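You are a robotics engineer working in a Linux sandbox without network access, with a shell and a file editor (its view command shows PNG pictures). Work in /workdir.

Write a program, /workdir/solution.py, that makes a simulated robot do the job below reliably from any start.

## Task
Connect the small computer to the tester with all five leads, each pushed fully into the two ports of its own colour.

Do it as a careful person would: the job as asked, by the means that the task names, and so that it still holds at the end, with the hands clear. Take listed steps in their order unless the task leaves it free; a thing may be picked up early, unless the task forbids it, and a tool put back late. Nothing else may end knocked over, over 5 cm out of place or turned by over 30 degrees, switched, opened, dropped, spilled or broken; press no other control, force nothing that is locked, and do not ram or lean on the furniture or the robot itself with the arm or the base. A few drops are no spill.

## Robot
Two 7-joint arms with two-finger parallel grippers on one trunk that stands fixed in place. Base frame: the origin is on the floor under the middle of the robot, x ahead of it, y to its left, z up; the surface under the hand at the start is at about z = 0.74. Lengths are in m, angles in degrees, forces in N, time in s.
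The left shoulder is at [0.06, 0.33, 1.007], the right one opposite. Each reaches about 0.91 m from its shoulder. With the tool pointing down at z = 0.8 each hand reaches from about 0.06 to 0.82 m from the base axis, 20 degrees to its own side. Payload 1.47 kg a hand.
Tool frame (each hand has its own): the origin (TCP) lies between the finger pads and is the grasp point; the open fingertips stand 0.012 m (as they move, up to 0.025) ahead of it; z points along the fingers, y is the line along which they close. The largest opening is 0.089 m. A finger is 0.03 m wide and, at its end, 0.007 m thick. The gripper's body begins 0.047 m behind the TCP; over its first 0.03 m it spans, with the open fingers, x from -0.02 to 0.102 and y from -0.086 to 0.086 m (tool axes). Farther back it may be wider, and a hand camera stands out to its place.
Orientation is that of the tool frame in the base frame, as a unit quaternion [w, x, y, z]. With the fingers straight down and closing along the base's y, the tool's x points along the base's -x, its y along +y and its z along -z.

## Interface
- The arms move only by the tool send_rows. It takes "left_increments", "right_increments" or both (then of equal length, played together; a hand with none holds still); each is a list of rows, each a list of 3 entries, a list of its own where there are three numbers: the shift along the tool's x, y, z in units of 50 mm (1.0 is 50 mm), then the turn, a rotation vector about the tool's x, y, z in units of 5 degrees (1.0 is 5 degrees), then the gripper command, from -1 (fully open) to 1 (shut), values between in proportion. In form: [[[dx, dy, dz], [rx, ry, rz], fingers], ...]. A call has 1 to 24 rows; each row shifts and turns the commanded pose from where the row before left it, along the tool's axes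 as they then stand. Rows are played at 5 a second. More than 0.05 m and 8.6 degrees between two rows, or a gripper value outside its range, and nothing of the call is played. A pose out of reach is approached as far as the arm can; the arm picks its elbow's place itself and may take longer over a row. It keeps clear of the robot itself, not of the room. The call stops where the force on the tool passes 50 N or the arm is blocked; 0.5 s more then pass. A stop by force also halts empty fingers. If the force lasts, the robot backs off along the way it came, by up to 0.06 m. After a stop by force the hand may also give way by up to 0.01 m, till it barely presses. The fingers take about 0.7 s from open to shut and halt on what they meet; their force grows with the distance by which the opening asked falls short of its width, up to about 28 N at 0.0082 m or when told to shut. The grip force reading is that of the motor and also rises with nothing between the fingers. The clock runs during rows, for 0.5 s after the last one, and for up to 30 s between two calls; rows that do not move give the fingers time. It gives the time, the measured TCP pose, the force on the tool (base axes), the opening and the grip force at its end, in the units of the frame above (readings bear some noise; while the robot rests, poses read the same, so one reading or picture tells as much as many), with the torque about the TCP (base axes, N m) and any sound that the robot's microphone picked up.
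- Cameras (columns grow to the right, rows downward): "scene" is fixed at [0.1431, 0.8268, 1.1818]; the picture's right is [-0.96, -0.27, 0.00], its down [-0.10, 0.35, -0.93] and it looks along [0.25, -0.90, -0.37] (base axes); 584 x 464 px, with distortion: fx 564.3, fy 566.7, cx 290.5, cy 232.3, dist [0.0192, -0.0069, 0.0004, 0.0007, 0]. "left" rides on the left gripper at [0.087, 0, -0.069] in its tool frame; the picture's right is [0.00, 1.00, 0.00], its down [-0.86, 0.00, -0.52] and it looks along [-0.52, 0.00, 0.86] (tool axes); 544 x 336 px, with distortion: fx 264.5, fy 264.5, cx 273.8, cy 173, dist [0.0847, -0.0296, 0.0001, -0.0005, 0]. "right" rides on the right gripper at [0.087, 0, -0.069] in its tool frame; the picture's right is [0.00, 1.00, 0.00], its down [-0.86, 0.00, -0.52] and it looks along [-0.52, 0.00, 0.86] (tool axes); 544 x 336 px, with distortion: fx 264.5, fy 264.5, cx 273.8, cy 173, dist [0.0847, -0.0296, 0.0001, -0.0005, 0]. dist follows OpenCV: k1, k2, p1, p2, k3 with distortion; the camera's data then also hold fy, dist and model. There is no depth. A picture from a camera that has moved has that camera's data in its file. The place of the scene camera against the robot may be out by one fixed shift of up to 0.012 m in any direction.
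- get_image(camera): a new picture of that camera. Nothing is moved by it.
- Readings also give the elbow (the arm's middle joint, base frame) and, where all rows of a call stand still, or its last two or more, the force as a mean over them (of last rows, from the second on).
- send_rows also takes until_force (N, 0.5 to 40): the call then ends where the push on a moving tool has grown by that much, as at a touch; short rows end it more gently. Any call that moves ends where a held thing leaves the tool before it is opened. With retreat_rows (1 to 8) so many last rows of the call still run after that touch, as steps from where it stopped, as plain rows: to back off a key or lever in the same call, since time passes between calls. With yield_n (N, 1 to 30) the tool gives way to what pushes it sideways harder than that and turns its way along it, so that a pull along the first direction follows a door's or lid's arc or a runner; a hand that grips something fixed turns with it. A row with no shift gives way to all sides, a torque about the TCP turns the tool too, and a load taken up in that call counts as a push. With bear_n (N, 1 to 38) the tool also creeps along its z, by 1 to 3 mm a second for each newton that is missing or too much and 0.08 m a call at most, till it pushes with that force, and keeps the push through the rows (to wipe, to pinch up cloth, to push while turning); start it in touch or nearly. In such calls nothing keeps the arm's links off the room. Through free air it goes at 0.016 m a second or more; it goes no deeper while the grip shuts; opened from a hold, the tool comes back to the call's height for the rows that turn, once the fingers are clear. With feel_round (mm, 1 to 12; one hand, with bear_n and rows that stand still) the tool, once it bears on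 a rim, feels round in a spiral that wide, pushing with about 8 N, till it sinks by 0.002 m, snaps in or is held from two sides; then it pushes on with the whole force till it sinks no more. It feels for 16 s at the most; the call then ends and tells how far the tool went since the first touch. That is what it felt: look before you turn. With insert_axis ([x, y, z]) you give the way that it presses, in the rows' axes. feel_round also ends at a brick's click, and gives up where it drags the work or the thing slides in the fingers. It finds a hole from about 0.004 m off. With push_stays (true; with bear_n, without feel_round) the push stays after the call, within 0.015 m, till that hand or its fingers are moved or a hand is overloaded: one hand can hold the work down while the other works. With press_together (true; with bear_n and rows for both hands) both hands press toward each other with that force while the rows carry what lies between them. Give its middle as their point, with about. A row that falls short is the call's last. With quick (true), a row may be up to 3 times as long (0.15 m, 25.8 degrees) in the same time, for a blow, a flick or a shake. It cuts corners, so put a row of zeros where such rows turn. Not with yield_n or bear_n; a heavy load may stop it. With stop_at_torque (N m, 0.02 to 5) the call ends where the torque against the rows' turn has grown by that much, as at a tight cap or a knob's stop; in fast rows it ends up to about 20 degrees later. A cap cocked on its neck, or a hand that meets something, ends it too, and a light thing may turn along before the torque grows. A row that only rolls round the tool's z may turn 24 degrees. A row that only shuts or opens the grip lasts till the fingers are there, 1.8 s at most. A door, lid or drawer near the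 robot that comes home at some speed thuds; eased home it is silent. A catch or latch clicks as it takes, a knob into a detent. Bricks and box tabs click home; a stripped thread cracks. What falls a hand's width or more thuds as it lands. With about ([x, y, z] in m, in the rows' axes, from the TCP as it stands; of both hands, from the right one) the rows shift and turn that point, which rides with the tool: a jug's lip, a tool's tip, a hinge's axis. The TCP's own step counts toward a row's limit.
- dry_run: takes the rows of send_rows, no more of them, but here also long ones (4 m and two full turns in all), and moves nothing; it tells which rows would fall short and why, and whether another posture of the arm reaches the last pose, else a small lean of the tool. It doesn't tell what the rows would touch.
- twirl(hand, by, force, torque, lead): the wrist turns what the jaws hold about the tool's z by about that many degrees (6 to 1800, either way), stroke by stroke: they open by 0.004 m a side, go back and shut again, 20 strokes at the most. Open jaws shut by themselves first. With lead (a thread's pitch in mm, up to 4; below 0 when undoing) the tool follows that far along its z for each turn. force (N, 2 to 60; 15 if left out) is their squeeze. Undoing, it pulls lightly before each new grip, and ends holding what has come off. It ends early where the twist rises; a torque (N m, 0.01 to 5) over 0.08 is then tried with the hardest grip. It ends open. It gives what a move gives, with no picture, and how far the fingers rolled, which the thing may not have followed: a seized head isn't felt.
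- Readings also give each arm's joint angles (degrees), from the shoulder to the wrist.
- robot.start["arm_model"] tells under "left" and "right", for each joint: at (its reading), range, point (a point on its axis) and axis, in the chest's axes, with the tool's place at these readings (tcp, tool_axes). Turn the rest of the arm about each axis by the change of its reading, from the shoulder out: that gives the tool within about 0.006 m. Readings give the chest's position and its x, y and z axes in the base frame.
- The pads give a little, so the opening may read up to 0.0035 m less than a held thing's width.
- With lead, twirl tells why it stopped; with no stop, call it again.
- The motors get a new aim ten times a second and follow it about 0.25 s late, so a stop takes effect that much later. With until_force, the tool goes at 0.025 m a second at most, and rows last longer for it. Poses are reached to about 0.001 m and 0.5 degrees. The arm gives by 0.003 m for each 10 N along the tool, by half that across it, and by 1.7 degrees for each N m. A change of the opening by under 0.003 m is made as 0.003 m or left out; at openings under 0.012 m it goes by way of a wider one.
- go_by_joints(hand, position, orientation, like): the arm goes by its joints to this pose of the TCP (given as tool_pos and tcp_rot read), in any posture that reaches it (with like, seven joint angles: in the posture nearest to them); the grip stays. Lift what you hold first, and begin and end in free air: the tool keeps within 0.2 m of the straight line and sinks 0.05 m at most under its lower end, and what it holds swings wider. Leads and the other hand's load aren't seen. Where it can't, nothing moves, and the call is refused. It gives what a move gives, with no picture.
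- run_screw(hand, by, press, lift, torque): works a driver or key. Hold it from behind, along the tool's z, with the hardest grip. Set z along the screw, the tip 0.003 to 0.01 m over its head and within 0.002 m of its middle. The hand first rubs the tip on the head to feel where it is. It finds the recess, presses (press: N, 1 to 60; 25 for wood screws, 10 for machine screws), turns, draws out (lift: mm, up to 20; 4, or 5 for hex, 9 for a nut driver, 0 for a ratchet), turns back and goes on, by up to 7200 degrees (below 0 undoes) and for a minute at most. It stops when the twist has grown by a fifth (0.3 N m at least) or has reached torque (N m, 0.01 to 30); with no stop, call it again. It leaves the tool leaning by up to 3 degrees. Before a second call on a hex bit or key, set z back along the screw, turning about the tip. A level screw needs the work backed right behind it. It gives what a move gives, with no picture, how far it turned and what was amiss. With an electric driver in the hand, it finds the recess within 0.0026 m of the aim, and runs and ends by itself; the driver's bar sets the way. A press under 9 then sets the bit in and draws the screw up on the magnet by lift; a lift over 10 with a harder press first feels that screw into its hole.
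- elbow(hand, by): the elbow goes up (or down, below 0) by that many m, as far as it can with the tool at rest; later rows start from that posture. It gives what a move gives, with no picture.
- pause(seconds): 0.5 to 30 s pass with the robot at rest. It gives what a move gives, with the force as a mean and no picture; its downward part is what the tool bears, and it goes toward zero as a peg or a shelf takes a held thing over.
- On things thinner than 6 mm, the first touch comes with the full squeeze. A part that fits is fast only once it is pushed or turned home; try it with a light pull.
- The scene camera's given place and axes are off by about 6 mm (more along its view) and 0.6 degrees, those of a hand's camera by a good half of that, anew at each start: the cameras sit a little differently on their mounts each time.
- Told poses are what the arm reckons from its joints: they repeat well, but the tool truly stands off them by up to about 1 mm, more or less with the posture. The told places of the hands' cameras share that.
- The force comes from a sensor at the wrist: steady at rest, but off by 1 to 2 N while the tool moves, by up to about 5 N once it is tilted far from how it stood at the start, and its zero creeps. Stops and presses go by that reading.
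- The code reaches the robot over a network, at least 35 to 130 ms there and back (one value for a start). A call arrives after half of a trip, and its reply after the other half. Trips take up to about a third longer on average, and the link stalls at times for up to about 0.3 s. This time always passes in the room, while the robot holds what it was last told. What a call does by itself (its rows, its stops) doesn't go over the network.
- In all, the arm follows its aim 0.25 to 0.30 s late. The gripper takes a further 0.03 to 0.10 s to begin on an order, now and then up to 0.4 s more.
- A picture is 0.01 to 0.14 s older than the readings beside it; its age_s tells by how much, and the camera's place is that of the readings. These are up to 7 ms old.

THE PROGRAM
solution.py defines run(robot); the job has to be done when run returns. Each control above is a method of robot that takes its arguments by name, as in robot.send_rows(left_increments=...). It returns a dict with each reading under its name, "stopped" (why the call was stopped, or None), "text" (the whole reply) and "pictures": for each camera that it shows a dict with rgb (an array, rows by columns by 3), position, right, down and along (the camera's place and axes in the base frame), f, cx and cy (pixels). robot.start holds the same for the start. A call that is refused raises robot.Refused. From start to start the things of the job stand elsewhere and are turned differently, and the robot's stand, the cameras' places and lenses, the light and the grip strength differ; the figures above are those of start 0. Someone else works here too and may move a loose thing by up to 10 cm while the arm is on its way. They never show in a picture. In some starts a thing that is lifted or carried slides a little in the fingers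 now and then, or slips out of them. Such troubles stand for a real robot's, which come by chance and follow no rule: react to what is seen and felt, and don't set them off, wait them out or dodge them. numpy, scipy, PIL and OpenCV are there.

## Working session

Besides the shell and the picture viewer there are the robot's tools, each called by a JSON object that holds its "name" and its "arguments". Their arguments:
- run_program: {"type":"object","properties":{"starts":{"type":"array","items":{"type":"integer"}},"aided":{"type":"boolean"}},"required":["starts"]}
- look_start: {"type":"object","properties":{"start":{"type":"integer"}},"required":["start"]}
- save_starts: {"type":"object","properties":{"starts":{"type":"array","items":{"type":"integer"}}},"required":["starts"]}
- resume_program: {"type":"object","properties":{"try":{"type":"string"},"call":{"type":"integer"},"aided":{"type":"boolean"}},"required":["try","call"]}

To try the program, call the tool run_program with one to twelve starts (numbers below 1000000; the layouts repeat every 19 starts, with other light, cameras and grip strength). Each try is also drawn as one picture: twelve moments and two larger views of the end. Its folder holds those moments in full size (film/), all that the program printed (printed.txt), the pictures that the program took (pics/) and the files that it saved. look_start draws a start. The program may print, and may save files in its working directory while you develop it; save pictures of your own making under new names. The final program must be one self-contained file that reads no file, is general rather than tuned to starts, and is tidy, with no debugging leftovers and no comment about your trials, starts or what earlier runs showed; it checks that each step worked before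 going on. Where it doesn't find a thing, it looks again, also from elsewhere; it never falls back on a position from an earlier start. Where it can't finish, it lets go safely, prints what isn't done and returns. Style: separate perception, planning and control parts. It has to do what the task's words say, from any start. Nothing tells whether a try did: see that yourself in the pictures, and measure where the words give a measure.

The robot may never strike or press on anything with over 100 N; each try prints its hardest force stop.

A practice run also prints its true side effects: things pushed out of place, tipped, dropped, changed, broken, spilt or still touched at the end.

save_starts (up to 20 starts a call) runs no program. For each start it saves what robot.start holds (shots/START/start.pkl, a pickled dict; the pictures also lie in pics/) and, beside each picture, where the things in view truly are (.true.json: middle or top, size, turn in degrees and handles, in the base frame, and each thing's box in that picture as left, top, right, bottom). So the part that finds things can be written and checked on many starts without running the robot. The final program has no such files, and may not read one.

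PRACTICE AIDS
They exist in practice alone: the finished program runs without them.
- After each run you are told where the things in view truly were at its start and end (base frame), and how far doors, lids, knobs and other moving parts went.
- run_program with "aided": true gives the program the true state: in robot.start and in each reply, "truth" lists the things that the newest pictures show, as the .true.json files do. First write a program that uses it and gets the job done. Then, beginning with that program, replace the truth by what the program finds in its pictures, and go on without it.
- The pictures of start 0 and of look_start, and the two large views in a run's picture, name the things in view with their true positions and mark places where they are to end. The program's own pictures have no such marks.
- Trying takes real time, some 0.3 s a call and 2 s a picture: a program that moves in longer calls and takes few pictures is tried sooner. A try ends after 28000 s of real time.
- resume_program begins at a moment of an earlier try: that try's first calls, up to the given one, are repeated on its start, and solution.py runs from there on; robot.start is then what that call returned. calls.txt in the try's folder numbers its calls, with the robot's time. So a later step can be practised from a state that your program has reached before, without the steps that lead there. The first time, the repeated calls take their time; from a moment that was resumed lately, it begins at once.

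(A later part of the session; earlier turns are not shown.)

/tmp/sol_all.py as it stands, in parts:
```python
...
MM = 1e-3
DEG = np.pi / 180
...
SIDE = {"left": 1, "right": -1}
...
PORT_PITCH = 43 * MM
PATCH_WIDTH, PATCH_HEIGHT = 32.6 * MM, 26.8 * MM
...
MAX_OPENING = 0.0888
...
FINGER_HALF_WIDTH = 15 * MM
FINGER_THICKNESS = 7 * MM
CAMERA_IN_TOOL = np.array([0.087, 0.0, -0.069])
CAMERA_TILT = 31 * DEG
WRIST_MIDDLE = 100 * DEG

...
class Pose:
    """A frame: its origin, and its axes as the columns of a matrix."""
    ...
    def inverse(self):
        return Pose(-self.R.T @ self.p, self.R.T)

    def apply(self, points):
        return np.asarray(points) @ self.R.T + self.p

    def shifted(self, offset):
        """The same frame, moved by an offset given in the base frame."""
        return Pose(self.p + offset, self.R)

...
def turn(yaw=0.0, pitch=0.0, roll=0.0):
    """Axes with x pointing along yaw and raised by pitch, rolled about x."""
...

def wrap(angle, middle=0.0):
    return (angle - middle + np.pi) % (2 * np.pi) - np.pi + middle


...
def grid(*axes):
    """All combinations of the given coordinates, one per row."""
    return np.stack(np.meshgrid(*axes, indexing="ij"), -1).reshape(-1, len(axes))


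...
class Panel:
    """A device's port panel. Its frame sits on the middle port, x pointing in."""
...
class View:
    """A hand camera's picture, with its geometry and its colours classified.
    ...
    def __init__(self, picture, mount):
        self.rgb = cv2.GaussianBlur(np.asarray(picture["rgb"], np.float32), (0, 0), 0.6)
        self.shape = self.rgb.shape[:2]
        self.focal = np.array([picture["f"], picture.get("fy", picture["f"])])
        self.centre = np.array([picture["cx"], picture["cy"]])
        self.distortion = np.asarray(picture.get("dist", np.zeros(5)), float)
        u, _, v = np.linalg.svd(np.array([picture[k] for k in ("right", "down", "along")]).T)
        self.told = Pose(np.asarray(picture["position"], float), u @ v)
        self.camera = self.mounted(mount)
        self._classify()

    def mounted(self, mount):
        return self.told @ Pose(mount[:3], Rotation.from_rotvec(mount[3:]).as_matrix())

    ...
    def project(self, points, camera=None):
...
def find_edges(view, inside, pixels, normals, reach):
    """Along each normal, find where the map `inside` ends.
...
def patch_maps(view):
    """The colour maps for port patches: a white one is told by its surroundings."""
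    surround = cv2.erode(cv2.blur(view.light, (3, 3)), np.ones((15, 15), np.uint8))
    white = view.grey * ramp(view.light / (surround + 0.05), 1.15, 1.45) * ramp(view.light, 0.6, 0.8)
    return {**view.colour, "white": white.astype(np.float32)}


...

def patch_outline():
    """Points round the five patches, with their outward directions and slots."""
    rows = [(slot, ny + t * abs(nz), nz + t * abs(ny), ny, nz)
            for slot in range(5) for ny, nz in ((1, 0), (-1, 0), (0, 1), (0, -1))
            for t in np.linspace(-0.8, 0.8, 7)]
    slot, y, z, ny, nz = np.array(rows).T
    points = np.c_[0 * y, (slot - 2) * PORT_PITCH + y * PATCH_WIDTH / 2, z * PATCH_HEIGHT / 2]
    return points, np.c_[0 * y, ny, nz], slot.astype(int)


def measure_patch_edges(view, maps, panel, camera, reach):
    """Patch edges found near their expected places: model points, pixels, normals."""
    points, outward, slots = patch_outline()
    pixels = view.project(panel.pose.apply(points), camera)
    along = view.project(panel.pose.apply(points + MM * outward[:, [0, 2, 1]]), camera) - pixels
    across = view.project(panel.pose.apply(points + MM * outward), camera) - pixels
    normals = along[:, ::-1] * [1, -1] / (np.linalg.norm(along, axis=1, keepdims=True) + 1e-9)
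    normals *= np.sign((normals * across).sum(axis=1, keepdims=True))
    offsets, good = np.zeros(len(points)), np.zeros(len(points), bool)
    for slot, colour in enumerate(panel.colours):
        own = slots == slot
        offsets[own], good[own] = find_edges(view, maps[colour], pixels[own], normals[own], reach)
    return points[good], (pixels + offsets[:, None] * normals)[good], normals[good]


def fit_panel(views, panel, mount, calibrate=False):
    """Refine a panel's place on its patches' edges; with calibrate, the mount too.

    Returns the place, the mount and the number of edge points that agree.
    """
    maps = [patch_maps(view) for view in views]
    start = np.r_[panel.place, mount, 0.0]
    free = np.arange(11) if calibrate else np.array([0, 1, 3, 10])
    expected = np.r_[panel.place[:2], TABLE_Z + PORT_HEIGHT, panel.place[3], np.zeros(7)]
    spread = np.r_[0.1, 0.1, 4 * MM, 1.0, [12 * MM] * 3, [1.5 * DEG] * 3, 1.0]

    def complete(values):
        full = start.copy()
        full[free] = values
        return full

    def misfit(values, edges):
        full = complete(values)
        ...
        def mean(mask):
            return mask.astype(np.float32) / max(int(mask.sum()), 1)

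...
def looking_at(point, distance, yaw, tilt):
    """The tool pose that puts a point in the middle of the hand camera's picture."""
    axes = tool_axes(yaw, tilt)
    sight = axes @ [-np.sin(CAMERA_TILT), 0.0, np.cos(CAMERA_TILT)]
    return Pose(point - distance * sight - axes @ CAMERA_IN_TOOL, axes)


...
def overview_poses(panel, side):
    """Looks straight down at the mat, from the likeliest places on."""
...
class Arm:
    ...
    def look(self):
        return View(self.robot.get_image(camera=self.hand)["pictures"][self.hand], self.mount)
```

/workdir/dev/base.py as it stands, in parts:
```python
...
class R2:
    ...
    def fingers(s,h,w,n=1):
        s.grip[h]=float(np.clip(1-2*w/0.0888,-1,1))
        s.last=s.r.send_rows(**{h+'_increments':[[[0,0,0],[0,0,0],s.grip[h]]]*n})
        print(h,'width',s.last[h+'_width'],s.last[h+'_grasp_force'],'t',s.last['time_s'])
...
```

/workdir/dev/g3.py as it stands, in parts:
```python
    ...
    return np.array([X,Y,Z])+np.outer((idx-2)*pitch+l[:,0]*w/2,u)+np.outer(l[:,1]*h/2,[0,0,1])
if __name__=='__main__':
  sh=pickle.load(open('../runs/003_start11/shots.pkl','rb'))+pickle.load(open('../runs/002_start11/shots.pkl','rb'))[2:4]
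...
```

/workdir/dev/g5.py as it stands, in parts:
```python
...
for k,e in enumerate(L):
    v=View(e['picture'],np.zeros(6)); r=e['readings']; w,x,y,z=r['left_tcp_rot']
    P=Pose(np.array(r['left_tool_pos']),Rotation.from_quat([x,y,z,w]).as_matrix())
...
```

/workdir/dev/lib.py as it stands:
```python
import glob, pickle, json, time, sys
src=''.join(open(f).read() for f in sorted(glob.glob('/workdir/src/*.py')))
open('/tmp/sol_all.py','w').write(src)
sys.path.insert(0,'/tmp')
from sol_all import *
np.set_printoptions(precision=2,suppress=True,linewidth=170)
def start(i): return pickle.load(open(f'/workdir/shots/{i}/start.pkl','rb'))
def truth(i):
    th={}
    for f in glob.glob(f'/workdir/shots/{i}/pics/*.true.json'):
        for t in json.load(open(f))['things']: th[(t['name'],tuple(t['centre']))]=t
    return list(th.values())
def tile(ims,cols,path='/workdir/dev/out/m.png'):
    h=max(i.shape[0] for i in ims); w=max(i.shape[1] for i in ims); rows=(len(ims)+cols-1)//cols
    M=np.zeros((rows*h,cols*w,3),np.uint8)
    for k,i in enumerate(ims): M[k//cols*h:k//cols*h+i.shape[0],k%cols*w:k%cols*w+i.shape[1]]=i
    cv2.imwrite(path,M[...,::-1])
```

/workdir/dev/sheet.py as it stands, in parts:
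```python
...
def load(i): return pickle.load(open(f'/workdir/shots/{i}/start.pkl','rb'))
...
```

View /workdir/runs/009_start18/film.png

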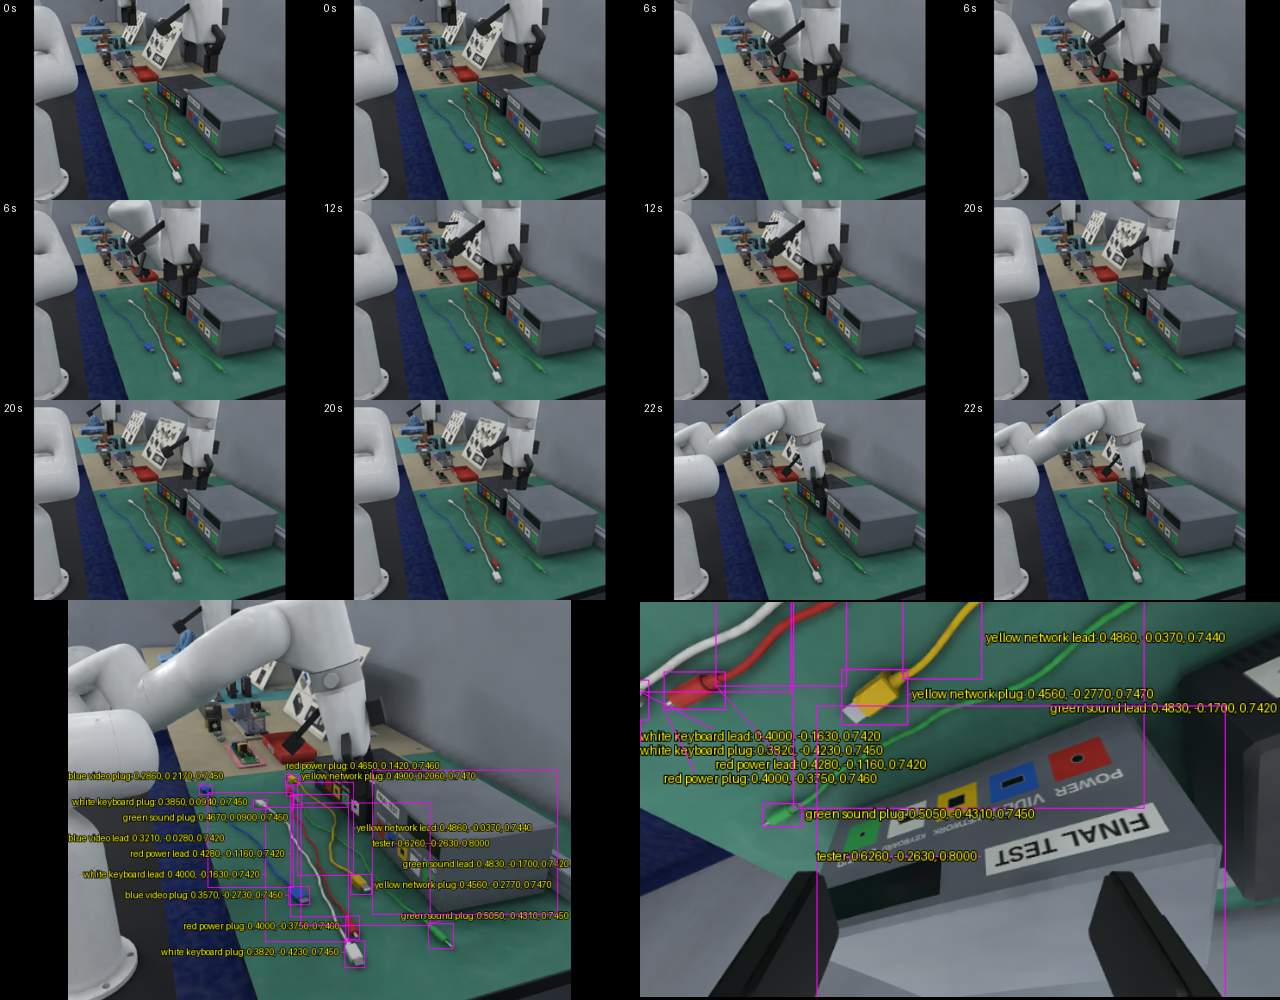

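```bash
cd /workdir/dev && cat >> lib.py <<'EOF'
def tcp(r,h):
    w,x,y,z=r[h+'_tcp_rot']; return Pose(np.array(r[h+'_tool_pos']),Rotation.from_quat([x,y,z,w]).as_matrix())
def surveys():
    out={}
    for d in glob.glob('/workdir/runs/00[89]_*')+glob.glob('/workdir/runs/010_*'):
        L=pickle.load(open(d+'/log.pkl','rb'))
        if L[-1]['tag']=='state': out[int(d.split('start')[1])]=L
    return dict(sorted(out.items()))
EOF
cat > g6.py <<'EOF'
from lib import *
import sol_all
for i in range(19): s=start(i); print(i,s['left_joint angles'],s['right_joint angles'])
res={0:[],1:[]}
for st,L in surveys().items():
    for k,h in enumerate(('left','right')):
        pl,cols=L[-1]['panels'][k]; m=L[-1]['mounts'][k]
        cal=[View(e['picture'],np.zeros(6)) for e in L[:-1] if e['cam']==h and e['tag']=='cal']
        src=open('/tmp/sol_all.py').read()
        ns={'__name__':'sol_all'}; exec(src.replace('0.1, 0.1, 4 * MM, 1.0,','0.1, 0.1, 0.002 * MM, 1.0,'),ns)
        pl2,m2,n2=ns['fit_panel'](cal,Panel(np.r_[pl[:2],0.78,pl[3]],cols,0.1),m,True)
        e=[e for e in L[:-1] if e['cam']==h and e['tag']=='over'][0]; T=tcp(e['readings'],h)
        row=[]
        for j,mm in enumerate((m,m2)):
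            v=View(e['picture'],mm); dark=(v.light<0.45).astype(np.float32)
            pts=np.array([[.015,-.004,.0252],[.015,.004,.0252],[.015,-.0065,.02],[.015,.0065,.02],[.015,-.0065,.021],[.015,.0065,.021]])
            px=v.project(T.apply(pts)); nr=np.array([[0,-1],[0,-1],[-1,0],[1,0],[-1,0],[1,0]],float)
            o,g=find_edges(v,dark,px,nr,9)
            a=np.array([o[:2].mean(),(o[3]+o[5]-o[2]-o[4])/4,o[2:].mean()])*0.47
            row.append(a); 
            if g.all(): res[j].append(a)
        print(st,h,'%.1f'%(pl[2]*1e3),row,n2,(pl2-pl)[:2]*1e3,g.all())
for j in res: print(np.mean(res[j],0),np.std(res[j],0))
EOF
python g6.py
```

```text
0 [37.7, -19.7, -14.5, 115.8, -4.9, 83.4, -155.4] [81.8, -27.0, -49.3, 122.2, -20.6, 77.0, -139.5]
1 [42.2, -13.6, -4.1, 108.5, -1.0, 85.0, -141.7] [76.9, -38.3, -42.4, 119.0, -24.7, 91.2, -139.3]
2 [54.2, -22.7, -16.9, 113.6, -6.4, 88.2, -141.2] [80.6, -30.2, -48.2, 123.0, -22.4, 79.1, -138.9]
3 [27.2, -6.9, 1.6, 112.1, 0.2, 74.7, -151.4] [80.9, -29.4, -49.4, 125.0, -22.5, 76.2, -139.0]
4 [61.3, -25.1, -23.0, 120.9, -9.6, 82.5, -138.5] [67.4, -29.2, -51.3, 123.7, -23.1, 76.7, -154.5]
5 [38.9, -16.0, -14.7, 124.7, -4.3, 70.8, -153.8] [103.7, -36.0, -85.1, 100.3, -36.1, 84.5, -156.2]
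6 [42.2, -14.1, -4.4, 107.5, -1.1, 86.5, -142.0] [81.1, -30.8, -47.0, 119.3, -22.2, 83.4, -138.9]
7 [40.3, -10.7, -12.7, 116.8, -2.5, 73.8, -151.6] [80.3, -32.1, -46.6, 120.5, -22.9, 83.4, -138.8]
8 [27.8, -3.0, 3.5, 112.3, 0.2, 70.7, -148.7] [77.0, -37.4, -44.6, 123.8, -25.2, 85.2, -138.6]
9 [27.1, 3.8, 8.9, 108.6, -0.7, 67.7, -143.8] [57.6, -41.8, -37.2, 122.7, -23.9, 92.6, -153.1]
10 [40.2, -11.1, -12.9, 118.2, -2.5, 72.6, -151.8] [100.0, -40.5, -58.3, 110.6, -33.5, 93.1, -132.9]
11 [28.1, -2.7, 3.7, 108.5, 0.1, 74.1, -148.2] [78.5, -34.8, -47.8, 127.7, -25.6, 78.5, -138.2]
12 [32.7, -7.8, 8.1, 108.2, 1.1, 79.5, -139.5] [84.2, -50.1, -47.1, 119.0, -34.6, 98.4, -136.2]
13 [75.0, -19.5, -52.7, 118.2, -15.8, 74.5, -151.7] [57.7, -24.2, -19.8, 116.0, -8.0, 86.9, -140.1]
14 [46.8, -13.4, -7.8, 112.7, -1.8, 80.6, -140.4] [76.4, -39.2, -42.2, 119.9, -25.2, 91.1, -139.1]
15 [39.0, -17.7, -15.1, 122.7, -4.7, 74.4, -154.2] [82.2, -25.9, -50.2, 123.1, -20.2, 75.1, -139.6]
16 [40.0, -11.6, -13.1, 119.7, -2.8, 71.6, -152.0] [80.5, -30.3, -48.7, 124.6, -22.9, 77.5, -138.8]
17 [6.0, 7.5, 25.1, 89.6, -3.2, 83.6, -148.7] [-65.2, -39.4, 51.3, 127.1, 30.1, 81.5, 153.9]
18 [32.8, -10.0, 6.3, 109.1, 1.2, 80.9, -141.0] [-69.1, -28.7, 51.0, 122.8, 22.5, 77.2, 153.0]
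0 left 780.1 [array([-2.37, -1.33, -0.57]), array([-2.24, -1.32, -0.56])] 396 [-0.01  0.01] True
0 right 780.3 [array([-0.77,  0.13, -0.48]), array([-0.44,  0.1 , -0.46])] 397 [-0.01  0.02] True
1 left 780.3 [array([-1.2 ,  1.66, -0.46]), array([-0.76,  1.67, -0.47])] 398 [-0.02 -0.01] True
1 right 780.3 [array([-2.4 ,  1.02, -0.58]), array([-2.11,  1.11, -0.5 ])] 398 [-0.  0.] False
2 left 779.6 [array([-1.3 , -0.78, -0.46]), array([-1.78, -0.81, -0.46])] 394 [0.02 0.01] True
2 right 779.0 [array([-3.01, -3.72, -0.33]), array([-3.4 , -1.87, -2.24])] 389 [0.04 0.02] False
3 left 778.9 [array([-1.48,  0.22, -0.46]), array([-2.82,  0.05, -2.27])] 398 [0.05 0.05] False
3 right 780.0 [array([-0.6 , -0.25, -0.32]), array([-0.59, -0.23, -0.32])] 401 [0. 0.] True
4 left 779.3 [array([-0.83,  0.46, -0.36]), array([-1.68,  0.39, -0.37])] 397 [0.05 0.03] True
4 right 780.1 [array([-2.37, -1.  , -0.45]), array([-2.21, -1.01, -0.45])] 408 [-0.01 -0.01] True
5 left 779.3 [array([-1.32,  1.06, -0.42]), array([-2.24,  0.97, -0.42])] 399 [0.05 0.06] False
5 right 781.0 [array([-2.07,  1.07, -0.49]), array([-0.91,  1.12, -0.35])] 396 [-0.05 -0.02] True
6 left 779.1 [array([ 0.16,  0.19, -0.52]), array([-1.02,  0.02, -0.59])] 395 [0.05 0.  ] True
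6 right 778.6 [array([-1.26, -0.76, -0.43]), array([-3.08, -0.25, -2.2 ])] 398 [0.04 0.02] False
7 left 779.8 [array([-1.97, -0.86, -0.38]), array([-2.21, -0.8 , -0.26])] 397 [0.02 0.01] True
7 right 779.0 [array([-1.61, -0.3 , -0.5 ]), array([-2.9 , -0.2 , -2.15])] 404 [0.05 0.01] False
8 left 779.0 [array([-1.02,  0.64, -0.4 ]), array([-2.26,  0.64, -0.45])] 399 [0.04 0.04] True
8 right 781.7 [array([-1.87, -1.79, -0.42]), array([ 0.21, -1.49, -0.25])] 391 [-0.09 -0.04] True
9 left 779.7 [array([-1.85,  0.11, -0.47]), array([-2.17,  0.08, -0.48])] 402 [0.01 0.  ] True
9 right 778.8 [array([-0.29,  0.28, -0.42]), array([-1.74,  0.09, -0.48])] 395 [0.05 0.06] True
10 left 779.6 [array([-1.04, -0.73, -0.52]), array([-1.46, -0.8 , -0.54])] 394 [0.01 0.  ] True
10 right 779.8 [array([-2.85,  0.06, -2.03]), array([-3.04, -0.44, -2.52])] 400 [-0.  0.] False
11 left 779.2 [array([-1.65,  1.59, -0.56]), array([-2.62,  0.27, -1.88])] 398 [0.04 0.02] False
11 right 779.2 [array([-0.45,  0.79, -0.45]), array([-1.51,  0.7 , -0.47])] 400 [0.05 0.  ] True
12 left 779.2 [array([-1.95,  0.37, -0.54]), array([-2.9 ,  0.15, -2.28])] 400 [0.03 0.  ] False
12 right 779.4 [array([-0.96,  1.81, -0.46]), array([-1.65,  1.72, -0.46])] 397 [ 0.02 -0.  ] True
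13 left 777.2 [array([ 0.41,  0.82, -0.52]), array([-3.51,  0.81, -2.74])] 361 [0.08 0.15] False
13 right 780.7 [array([-2.63, -0.91, -0.47]), array([-1.79, -0.9 , -0.45])] 403 [-0.04  0.02] True
[-1.19  0.21 -0.46] [0.7  0.91 0.06]
[-1.46 -0.05 -0.44] [0.7  0.94 0.09]
```

```bash
cd /workdir/dev && cat > g7.py <<'EOF'
from lib import *
S=surveys(); ims=[]
for st,h,k in ((1,'left',0),(4,'right',1),(8,'left',0)):
    L=S[st]; m=L[-1]['mounts'][k]
    for e in [e for e in L[:-1] if e['cam']==h and e['tag']=='cal'][:2]:
        T=tcp(e['readings'],h); v=View(e['picture'],m)
        im=np.asarray(e['picture']['rgb'],float)[200:336,80:220]; im=cv2.resize((255*(im/255)**.6).astype(np.uint8),None,fx=4,fy=4,interpolation=cv2.INTER_CUBIC)
        for p in [[x,-.0444,.012] for x in np.linspace(-.01,.01,5)]+[[-.015,-.0444,z] for z in np.linspace(-.02,.005,5)]:
            q=(v.project(T.apply(p))-[80,200]+.5)*4-.5; cv2.circle(im,tuple(int(a) for a in q),2,(255,0,0),-1)
        ims.append(im)
tile(ims,3)
EOF
python g7.py
```

```text
(no output)
```

View /workdir/dev/out/m.png

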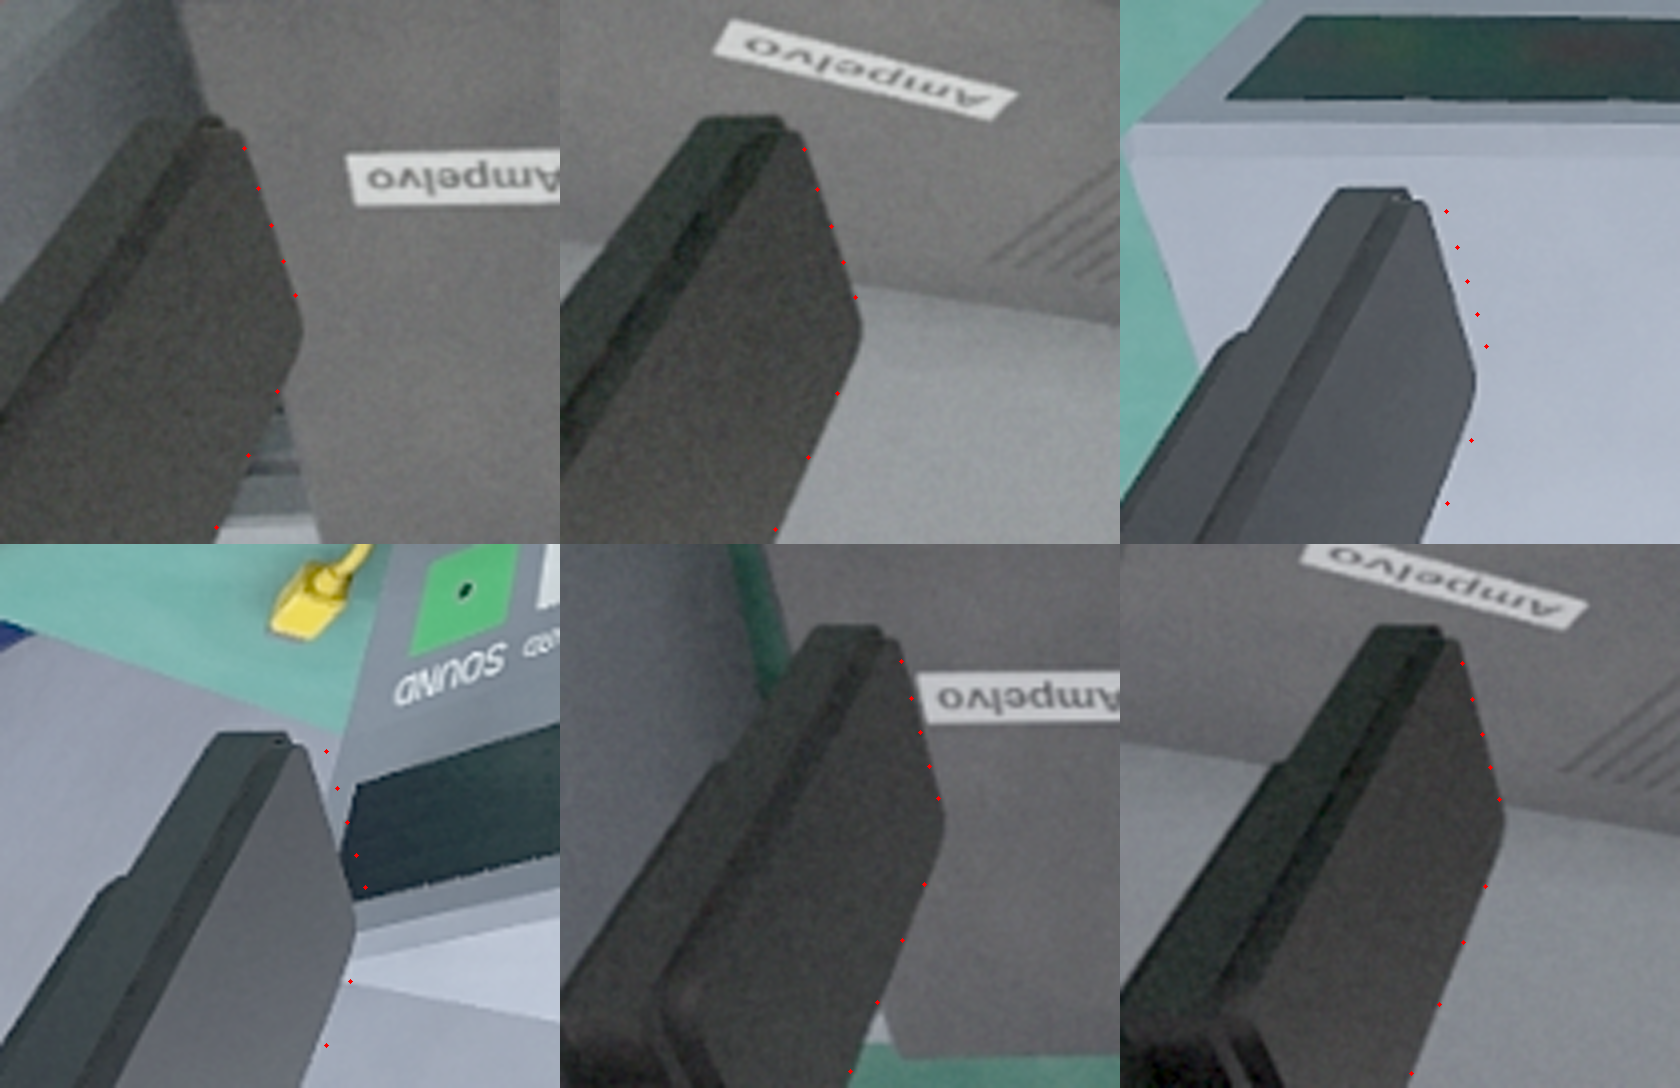

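```bash
cd /workdir/dev && cat > g8.py <<'EOF'
from lib import *
S=surveys(); A=[]
for st,L in S.items():
    for e in L[:-1]:
        T=tcp(e['readings'],e['cam']); v=View(e['picture'],np.zeros(6)); C=T.inverse()@v.told
        A.append(np.r_[C.p*1e3,Rotation.from_matrix(C.R).as_euler('zyx',degrees=True),st,e['cam']=='left'])
A=np.array(A); print(A.mean(0),A.std(0))
for st in (0,1,2):
    for h in (0,1): a=A[(A[:,6]==st)&(A[:,7]==h)]; print(st,h,a.mean(0),a.std(0))
print({k:v for k,v in e['picture'].items() if k!='rgb'}); print(e['readings']['right_tcp_rot'],e['readings']['right_tool_pos'])
EOF
python g8.py
```

```text
[ 86.59   0.02 -68.85  90.01 -31.14   0.01   6.48   0.5 ] [0.53 0.51 0.47 0.08 0.07 0.08 4.01 0.5 ]
0 0 [ 86.62   0.85 -69.01  90.01 -31.17   0.07   0.     0.  ] [0.35 0.23 0.21 0.05 0.06 0.03 0.   0.  ]
0 1 [ 86.45  -0.24 -68.83  90.06 -31.18   0.11   0.     1.  ] [0.06 0.25 0.11 0.05 0.08 0.07 0.   0.  ]
1 0 [ 86.14  -0.37 -69.11  90.1  -31.1    0.01   1.     0.  ] [0.19 0.23 0.26 0.08 0.04 0.06 0.   0.  ]
1 1 [ 86.85   0.06 -68.89  90.11 -31.11   0.05   1.     1.  ] [0.08 0.05 0.34 0.07 0.04 0.05 0.   0.  ]
2 0 [ 87.01  -0.71 -69.13  90.09 -30.97   0.1    2.     0.  ] [0.42 0.42 0.26 0.05 0.06 0.06 0.   0.  ]
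2 1 [ 86.65   0.3  -68.73  90.01 -31.04   0.03   2.     1.  ] [0.31 0.3  0.1  0.09 0.06 0.06 0.   0.  ]
{'position': array([ 0.41, -0.15,  1.04]), 'right': array([ 0.,  1., -0.]), 'down': array([ 1., -0.,  0.]), 'along': array([ 0., -0., -1.]), 'f': 264.5, 'cx': 273.8, 'cy': 173.0, 'fy': 264.5, 'dist': array([ 0.08, -0.03,  0.  , -0.  ,  0.  ]), 'model': 'radial', 'age_s': 0.103}
[-0.267, 0.002, 0.964, 0.0] [0.447, -0.1517, 0.9371]
```

```bash
cd /workdir/dev && cat > g8.py <<'EOF'
from lib import *
S=surveys(); A=[]
N=Pose(np.array([86.6,0,-68.85])*MM,Rotation.from_euler('zyx',[90,-31.14,0],degrees=True).as_matrix())
for st,L in list(S.items())[:4]:
    for e in L[:-1]:
        T=tcp(e['readings'],e['cam']); v=View(e['picture'],np.zeros(6)); T2=v.told@N.inverse()
        print(st,e['cam'],e['tag'],(T.p-T2.p)*1e3,Rotation.from_matrix(T.R@T2.R.T).as_rotvec(degrees=True),T.p)
for st in range(4):
    s=start(st)
    for h in SIDE:
        T=tcp(s,h); v=View(s['pictures'][h],np.zeros(6)); T2=v.told@N.inverse()
        print(st,h,(T.p-T2.p)*1e3,Rotation.from_matrix(T.R@T2.R.T).as_rotvec(degrees=True))
print([repr(list(map(float,e['picture'][k]))) for k in ('position','right','down','along')])
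EOF
python g8.py
```

```text
0 left cal [-0.27  0.87 -0.28] [0.11 0.17 0.06] [0.51 0.13 0.94]
0 left cal [-0.26  0.32  0.13] [ 0.08 -0.04  0.02] [0.48 0.09 0.89]
0 left cal [-0.1  0.3  0.1] [0.01 0.   0.01] [0.49 0.18 0.89]
0 left over [-0.27  0.45  0.13] [ 0.15  0.05 -0.01] [0.45 0.3  0.94]
0 left over [-0.31  0.2  -0.08] [0.15 0.07 0.04] [0.46 0.14 0.94]
0 right cal [ 0.   -0.94 -0.4 ] [ 0.08  0.09 -0.02] [ 0.49 -0.14  0.94]
0 right cal [ 0.18 -0.92 -0.34] [0.04 0.01 0.03] [ 0.46 -0.1   0.89]
0 right cal [ 0.23 -0.96  0.07] [ 0.11 -0.03 -0.02] [ 0.46 -0.18  0.89]
0 right over [-0.27 -0.96  0.08] [0.09 0.02 0.  ] [ 0.41 -0.29  0.94]
0 right over [-0.3  -0.36  0.02] [0.07 0.06 0.03] [ 0.45 -0.13  0.94]
1 left cal [ 0.45  0.08 -0.38] [ 0.05 -0.09  0.11] [0.43 0.08 0.94]
1 left cal [0.07 0.35 0.08] [-0.02 -0.04  0.15] [0.4  0.03 0.89]
1 left cal [ 0.26 -0.21 -0.1 ] [ 0.01 -0.02 -0.01] [0.41 0.12 0.89]
1 left over [0.49 0.03 0.33] [-0.01  0.01  0.17] [0.37 0.25 0.94]
1 left over [0.23 0.04 0.  ] [ 0.04 -0.06  0.1 ] [0.39 0.09 0.94]
1 right cal [-0.52  0.63 -0.03] [-0.1   0.03  0.07] [ 0.45 -0.22  0.94]
1 right cal [-0.28  0.23  0.05] [ 0.02 -0.06  0.01] [ 0.42 -0.17  0.89]
1 right cal [-0.48  0.61 -0.23] [-0.01 -0.14  0.16] [ 0.42 -0.26  0.89]
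1 right over [-0.42  0.4  -0.26] [-0.03 -0.06  0.11] [ 0.37 -0.36  0.94]
1 right over [-0.91  0.47  0.  ] [ 0.01 -0.02  0.15] [ 0.4  -0.2   0.94]
2 left cal [0.15 0.02 0.26] [ 0.05 -0.01 -0.04] [0.43 0.08 0.94]
2 left cal [ 0.21 -0.14  0.42] [ 0.04 -0.13  0.1 ] [0.4  0.04 0.89]
2 left cal [ 0.23 -0.44  0.37] [-0.05 -0.06 -0.09] [0.4  0.13 0.89]
2 left over [ 0.43 -0.65  0.14] [ 0.08 -0.15  0.04] [0.37 0.24 0.94]
2 left over [-0.15 -0.18  0.35] [ 0.02 -0.16 -0.03] [0.39 0.08 0.94]
2 right cal [ 0.41  1.49 -0.15] [ 0.17 -0.2   0.06] [ 0.45 -0.2   0.94]
2 right cal [ 0.94  0.55 -0.04] [-0.08 -0.21  0.06] [ 0.42 -0.16  0.89]
2 right cal [0.99 0.93 0.1 ] [-0.04 -0.1   0.1 ] [ 0.41 -0.25  0.89]
2 right over [ 0.42  1.13 -0.05] [ 0.04 -0.2   0.01] [ 0.38 -0.36  0.94]
2 right over [0.8  0.57 0.04] [ 0.09 -0.18  0.1 ] [ 0.4  -0.2   0.93]
3 left cal [-0.51  0.32  0.43] [0.02 0.08 0.05] [0.46 0.07 0.94]
3 left cal [-0.46 -0.02  0.24] [ 0.04 -0.06 -0.02] [0.43 0.03 0.89]
3 left cal [0.14 0.19 0.51] [-0.02  0.03 -0.05] [0.43 0.12 0.89]
3 left over [-0.87 -0.39  0.12] [-0.02 -0.04 -0.04] [0.39 0.24 0.94]
3 left over [-0.5  -0.1   0.31] [ 0.12 -0.02 -0.02] [0.41 0.08 0.93]
3 right cal [ 0.96 -0.97  0.06] [-0.03  0.02 -0.06] [ 0.46 -0.22  0.94]
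3 right cal [ 0.77 -0.83 -0.34] [0.08 0.01 0.02] [ 0.43 -0.18  0.89]
3 right cal [ 0.99 -0.86  0.18] [-0.01 -0.07 -0.01] [ 0.43 -0.26  0.89]
3 right over [ 0.88 -0.8   0.1 ] [-0.03 -0.01 -0.07] [ 0.4  -0.38  0.94]
3 right over [ 0.69 -0.88 -0.1 ] [-0.01 -0.02 -0.09] [ 0.42 -0.22  0.94]
0 left [-0.19  0.45  0.26] [ 0.14 -0.01  0.06]
0 right [ 0.07 -0.96 -0.19] [0.05 0.02 0.03]
1 left [0.55 0.04 0.18] [-0.05 -0.07  0.07]
1 right [-0.3   0.51 -0.32] [-0.07 -0.08  0.15]
2 left [ 0.23 -0.45 -0.09] [ 0.07 -0.1  -0.02]
2 right [0.8  0.75 0.1 ] [ 0.04 -0.16  0.05]
3 left [-0.36  0.01  0.35] [-0.01  0.02 -0.06]
3 right [ 0.62 -0.81  0.07] [-0.02 -0.01 -0.01]
['[0.3782, -0.2207, 1.0393]', '[-0.0002, 1.0, -0.0022]', '[1.0, 0.0003, 0.0028]', '[0.0028, -0.0022, -1.0]']
```

```bash
cd /workdir/dev && cat > g8.py <<'EOF'
from lib import *
S=surveys(); A=[];B=[];C=[];D=[]
N=Pose(np.array([86.6,0,-68.85])*MM,Rotation.from_euler('zyx',[90,-31.14,0],degrees=True).as_matrix())
def d(a,b): return np.r_[(a.p-b.p)*1e3,Rotation.from_matrix(a.R@b.R.T).as_rotvec(degrees=True)]
for st,L in S.items():
    for k,h in enumerate(SIDE):
        pl,cols=L[-1]['panels'][k]; P=overview_poses(Panel(pl,cols,.1),SIDE[h])
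        es=[e for e in L[:-1] if e['cam']==h and e['tag']=='over']
        cam=[d(View(e['picture'],np.zeros(6)).told@N.inverse(),p) for e,p in zip(es,P)]
        rd=[d(tcp(e['readings'],h),p) for e,p in zip(es,P)]
        s=start(st); b0=d(tcp(s,h),View(s['pictures'][h],np.zeros(6)).told@N.inverse())
        A.append(cam[0]-cam[1]); B.append(rd[0]-rd[1]); C.append(cam[0]+b0); D.append(rd[0])
print('cam diff',np.std(A,0)/2**.5); print('read diff',np.std(B,0)/2**.5); print('cam+b0',np.mean(C,0),np.std(C,0)); print('read',np.mean(D,0),np.std(D,0))
EOF
python g8.py
```

```text
cam diff [0.3  0.26 0.33 0.04 0.04 0.1 ]
read diff [0.29 0.33 0.33 0.07 0.06 0.11]
cam+b0 [ 0.06 -0.14  0.31 -0.02  0.01  0.  ] [0.36 0.38 0.43 0.12 0.13 0.15]
read [-0.12 -0.16  0.37 -0.01 -0.01 -0.01] [0.35 0.4  0.42 0.13 0.16 0.17]
```

```bash
cd /workdir && python - <<'EOF'
p='src/a_head.py'
s=open(p).read()
s=s.replace('''CAMERA_IN_TOOL = np.array([0.087, 0.0, -0.069])
CAMERA_TILT = 31 * DEG
''','''CAMERA_TILT = 31.14 * DEG
''')
s=s.replace('''def wrap(angle''','''CAMERA_IN_TOOL = Pose(np.array([86.6, 0.0, -68.85]) * MM, turn(0.0, CAMERA_TILT) @ turn(90 * DEG))


def wrap(angle''')
open(p,'w').write(s)
p='src/b_view.py'
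s=open(p).read()
s=s.replace('''        self.camera = self.mounted(mount)
''','''        self.tool = self.told @ CAMERA_IN_TOOL.inverse()
        self.camera = self.mounted(mount)
''')
open(p,'w').write(s)
p='src/e_plan.py'
s=open(p).read()
s=s.replace('''    sight = axes @ [-np.sin(CAMERA_TILT), 0.0, np.cos(CAMERA_TILT)]
    return Pose(point - distance * sight - axes @ CAMERA_IN_TOOL, axes)''','''    return Pose(point - axes @ CAMERA_IN_TOOL.apply([0.0, 0.0, distance]), axes)''')
open(p,'w').write(s)
p='src/c_panel.py'
s=open(p).read()
i=s.index('def patch_outline')
s=s[:i]+'''def patch_outline():
    """Points round the five patches, their edges' directions, outward ones and slots."""
    rows = [(slot, ny + t * abs(nz), nz + t * abs(ny), ny, nz)
            for slot in range(5) for ny, nz in ((1, 0), (-1, 0), (0, 1), (0, -1))
            for t in np.linspace(-0.8, 0.8, 7)]
    slot, y, z, ny, nz = np.array(rows).T
    points = np.c_[0 * y, (slot - 2) * PORT_PITCH + y * PATCH_WIDTH / 2, z * PATCH_HEIGHT / 2]
    return points, np.c_[0 * y, nz, ny], np.c_[0 * y, ny, nz], slot.astype(int)


def pad_outline():
    """Points on the end and the far edge of the open pads, with directions as above."""
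    sides = [-MAX_OPENING / 2, MAX_OPENING / 2]
    ends = grid(np.linspace(-9, 9, 16) * MM, sides, [PAD_END])
    edges = grid([-PAD_HALF_WIDTH], sides, np.linspace(-14, 4, 16) * MM)
    along = np.repeat([[1.0, 0, 0], [0, 0, 1.0]], len(ends), axis=0)
    outward = np.repeat([[0, 0, 1.0], [-1.0, 0, 0]], len(ends), axis=0)
    return np.r_[ends, edges], along, outward


def measure_edges(view, inside, frame, camera, reach, points, along, outward):
    """Straight edges found near their expected places: rows of point, pixel and normal."""
    pixels, ahead, beside = (view.project(frame.apply(points + MM * offset), camera)
                             for offset in (0.0, along, outward))
    normals = (ahead - pixels)[:, ::-1] * [1, -1]
    normals /= np.linalg.norm(normals, axis=1, keepdims=True) + 1e-9
    normals *= np.sign((normals * (beside - pixels)).sum(axis=1, keepdims=True))
    offsets, good = find_edges(view, inside, pixels, normals, reach)
    return np.c_[points, pixels + offsets[:, None] * normals, normals][good]


def edge_misfit(view, frame, camera, edges):
    pixels = view.project(frame.apply(edges[:, :3]), camera)
    return ((pixels - edges[:, 3:5]) * edges[:, 5:]).sum(axis=1)


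def patch_edges(view, maps, panel, camera, reach):
    *outline, slots = patch_outline()
    return np.vstack([measure_edges(view, maps[colour], panel.pose, camera, reach,
                                    *(part[slots == slot] for part in outline))
                      for slot, colour in enumerate(panel.colours)])


def robust_fit(misfit, start, expected, spread, soft):
    """Values that fit errors in pixels, with outliers, and stay near the expected ones."""
    def cost(values):
        errors = misfit(values)
        return np.r_[np.sign(errors) * soft * np.sqrt(np.log1p((errors / soft) ** 2)),
                     (values - expected) / spread]

    return least_squares(cost, start, x_scale=spread, max_nfev=12).x


def fit_panel(view, panel, height_spread):
    """Refine a panel's place on its patches. Returns it and how many edge points agree."""
    maps = patch_maps(view)
    values = expected = np.r_[panel.place, 0.0]
    for reach in (10, 7, 4, 2.5, 2.5):
        edges = patch_edges(view, maps, replace(panel, place=values[:4]), view.camera, reach)

        def misfit(v):
            return edge_misfit(view, Pose(v[:3], turn(v[3])), view.camera, edges) + v[4]

        values = robust_fit(misfit, values, expected, np.array([0.1, 0.1, height_spread, 1, 1]),
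                            reach / 6)
    return values[:4], int((abs(misfit(values)) < 0.6).sum())


def fit_mount(views, panel):
    """Calibrate a hand camera on a panel and on its own open fingers.

    Returns the mount, the panel's place and the share of edge points that agree.
    """
    maps = [patch_maps(view) for view in views]
    darkness = [-np.log(view.light) for view in views]
    values = expected = np.r_[np.zeros(6), panel.place, 0.0, np.zeros(3 * len(views))]
    spread = np.r_[[12 * MM] * 3, [1.5 * DEG] * 3, 0.1, 0.1, 5 * MM, 1.0, 1.0,
                   [0.6 * MM] * (3 * len(views))]

    def cameras(v):
        """The arm stands a little off its told pose, differently in each view."""
        return [view.mounted(v[:6]).shifted(off) for view, off in zip(views, v[11:].reshape(-1, 3))]

    for reach, pad_reach in ((10, 0), (7, 0), (4, 14), (4, 8), (2.5, 4), (2.5, 2.5)):
        trial = replace(panel, place=values[6:10])
        patches = [patch_edges(view, view_maps, trial, camera, reach)
                   for view, view_maps, camera in zip(views, maps, cameras(values))]
        pads = np.vstack([measure_edges(view, dark, view.tool, view.mounted(values[:6]),
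                                        pad_reach, *pad_outline())
                          for view, dark in zip(views, darkness)] if pad_reach else [np.zeros(7)])

        def misfit(v):
            return np.concatenate(
                [edge_misfit(view, Pose(v[6:9], turn(v[9])), camera, edges) + v[10]
                 for view, camera, edges in zip(views, cameras(v), patches)]
                + [edge_misfit(views[0], views[0].tool, views[0].mounted(v[:6]), pads)])

        values = robust_fit(misfit, values, expected, spread, max(reach, pad_reach) / 6)
    sought = len(views) * (len(patch_outline()[0]) + len(pad_outline()[0]))
    return values[:6], values[6:10], (abs(misfit(values)) < 0.6).sum() / sought


'''
open(p,'w').write(s)
p='src/a_head.py'
s=open(p).read()
s=s.replace('''FINGER_THICKNESS = 7 * MM
''','''FINGER_THICKNESS = 7 * MM
PAD_END, PAD_HALF_WIDTH = 11.5 * MM, 14.7 * MM
''')
open(p,'w').write(s)
EOF
cd dev; cat > g6.py <<'EOF'
from lib import *
import sol_all
print(Rotation.from_matrix(CAMERA_IN_TOOL.R).as_euler('zyx',degrees=True))
S=surveys(); O=[]
for st,L in S.items():
    for k,h in enumerate(('left','right')):
        pl,cols=L[-1]['panels'][k]; m=L[-1]['mounts'][k]
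        for e in L[:-1]:
            if e['cam']==h and e['tag']=='cal':
                v=View(e['picture'],m); E=measure_edges(v,-np.log(v.light),v.tool,v.camera,9,*pad_outline()); r=edge_misfit(v,v.tool,v.camera,E)
                end=E[:,2]>0.01
                O.append([np.median(r[end&(E[:,1]*s>0)]) for s in(1,-1)]+[np.median(r[~end&(E[:,1]*s>0)]) for s in(1,-1)])
O=np.array(O); print(np.nanmean(O,0),np.nanstd(O,0))
Z=[];F=[]
for st,L in S.items():
    for k,h in enumerate(('left','right')):
        pl,cols=L[-1]['panels'][k]
        cal=[View(e['picture'],np.zeros(6)) for e in L[:-1] if e['cam']==h and e['tag']=='cal']
        p0=Panel(np.r_[pl[:2]+.003,.78,pl[3]],cols,.1); p0.place=fit_panel(cal[0],p0,1e-5)[0]
        t=time.time(); m,pl2,sh=fit_mount(cal,p0); t=time.time()-t
        e=[e for e in L[:-1] if e['cam']==h and e['tag']=='over'][0]
        v=View(e['picture'],m); dark=-np.log(v.light)
        pts=np.array([[.015,-.003,.024],[.015,.003,.024],[.015,-.0065,.02],[.015,.0065,.02],[.015,-.0065,.021],[.015,.0065,.021]])
        px=v.project(v.tool.apply(pts)); nr=np.array([[0,-1],[0,-1],[-1,0],[1,0],[-1,0],[1,0]],float)
        o,g=find_edges(v,dark,px,nr,9); a=np.array([o[:2].mean(),(o[3]+o[5]-o[2]-o[4])/4,o[2:].mean()])*0.47
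        print(st,h,'%.1f %.1f'%(pl[2]*1e3,pl2[2]*1e3),m*np.repeat([1e3,57.3],3),'%.2f %.2f'%(sh,t),a); Z.append(pl2[2]*1e3); F.append(a)
print(np.mean(Z),np.std(Z),np.mean(F,0),np.std(F,0))
EOF
python g6.py 2>&1 | grep -v Warn
```

```text
  return _methods._mean(a, axis=axis, dtype=dtype,
  ret = ret.dtype.type(ret / rcount)
[ 90.   -31.14  -0.  ]
[-0.14  0.59  0.5   0.48] [2.7  2.37 1.59 1.85]
0 left 780.1 779.0 [2.48 0.48 4.56 0.15 0.24 0.3 ] 0.88 0.37 [-0.59 -0.11 -0.56]
0 right 780.3 780.4 [-1.1   0.6   0.25 -0.56  0.3   0.14] 0.94 0.34 [-0.55 -0.04 -0.56]
1 left 780.3 779.8 [ 2.46  1.07 10.85  0.22  0.34  0.04] 0.89 0.38 [-0.53 -0.08 -0.5 ]
1 right 780.3 779.3 [ 0.34 -2.44 -4.11 -0.13  0.29 -0.36] 0.95 0.36 [-0.5  -0.12 -0.51]
2 left 779.6 778.9 [-0.35  3.05  3.34 -0.19  0.27  0.31] 0.96 0.35 [-0.52 -0.11 -0.5 ]
2 right 779.0 778.7 [ 0.56  1.11 -1.93 -0.3   0.32  0.14] 0.95 0.31 [-0.45 -0.12 -0.52]
3 left 778.9 779.2 [-1.26  0.56 -6.88  0.16  0.3   0.02] 0.93 0.35 [-0.28 -0.04 -0.41]
3 right 780.0 778.6 [-2.    0.82  1.4  -0.04  0.2  -0.39] 0.93 0.29 [-0.49 -0.01 -0.49]
4 left 779.3 778.7 [-0.89 -0.33 -7.89 -0.02 -0.1   0.03] 0.96 0.35 [-0.38 -0.05 -0.4 ]
4 right 780.1 779.4 [-1.   -6.98  5.67  0.19  0.24 -0.28] 0.86 0.29 [-0.5  -0.14 -0.46]
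5 left 779.3 779.3 [-2.82  4.14  1.87 -0.32 -0.3   0.21] 0.94 0.32 [-0.41  0.06 -0.44]
5 right 781.0 779.4 [-0.12  0.53  0.08 -0.03  0.47  0.19] 0.93 0.33 [-0.37 -0.05 -0.41]
6 left 779.1 780.8 [ 1.21 -0.55  2.69  0.12 -0.05  0.12] 0.92 0.35 [-0.58 -0.02 -0.63]
6 right 778.6 779.1 [-0.63 -2.75  3.42 -0.02  0.3  -0.09] 0.90 0.30 [-0.53 -0.07 -0.45]
7 left 779.8 778.7 [ 1.12  1.7   2.64 -0.06 -0.16  0.04] 0.93 0.35 [-0.55  0.04 -0.56]
7 right 779.0 779.4 [-1.52  1.19  7.53 -0.    0.18 -0.24] 0.91 0.31 [-0.54 -0.01 -0.48]
8 left 779.0 779.4 [-1.44  1.5   1.26 -0.05 -0.01 -0.26] 0.95 0.33 [-0.44 -0.02 -0.45]
8 right 781.7 779.7 [-0.55  2.35  5.92 -0.05 -0.01 -0.09] 0.92 0.33 [-0.62  0.03 -0.48]
9 left 779.7 779.1 [ 1.23 -1.41 -1.22 -0.23  0.08  0.08] 0.93 0.36 [-0.35 -0.05 -0.46]
9 right 778.8 778.9 [-3.31 -0.28 -5.68 -0.02  0.34  0.09] 0.92 0.33 [-0.59 -0.1  -0.56]
10 left 779.6 778.1 [-0.45  0.5  -7.74  0.14 -0.33 -0.14] 0.91 0.37 [-0.53  0.02 -0.55]
10 right 779.8 779.0 [ 0.08  0.13 -3.43  0.06  0.09 -0.38] 0.94 0.30 [-0.51 -0.15 -0.38]
11 left 779.2 779.4 [ 1.75  1.64  2.83 -0.1  -0.02 -0.02] 0.95 0.34 [-0.54 -0.07 -0.5 ]
11 right 779.2 779.6 [-2.32 -0.21  5.33 -0.39  0.06  0.4 ] 0.91 0.29 [-0.54 -0.01 -0.51]
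12 left 779.2 779.1 [-0.8   2.6   4.84  0.16  0.31 -0.3 ] 0.94 0.35 [-0.52 -0.   -0.48]
12 right 779.4 779.5 [-0.87 -1.57 -1.43  0.07  0.17 -0.1 ] 0.90 0.32 [ 3.34 -0.13 -0.49]
13 left 777.2 779.4 [-4.75 -0.35  7.75  0.05  0.21  0.05] 0.90 0.34 [-0.64  0.   -0.51]
13 right 780.7 780.2 [-0.11  0.36 -1.06  0.02  0.01 -0.21] 0.93 0.28 [-0.49 -0.13 -0.43]
779.2971798259268 0.5510259418985446 [-0.36 -0.05 -0.49] [0.72 0.06 0.06]
```

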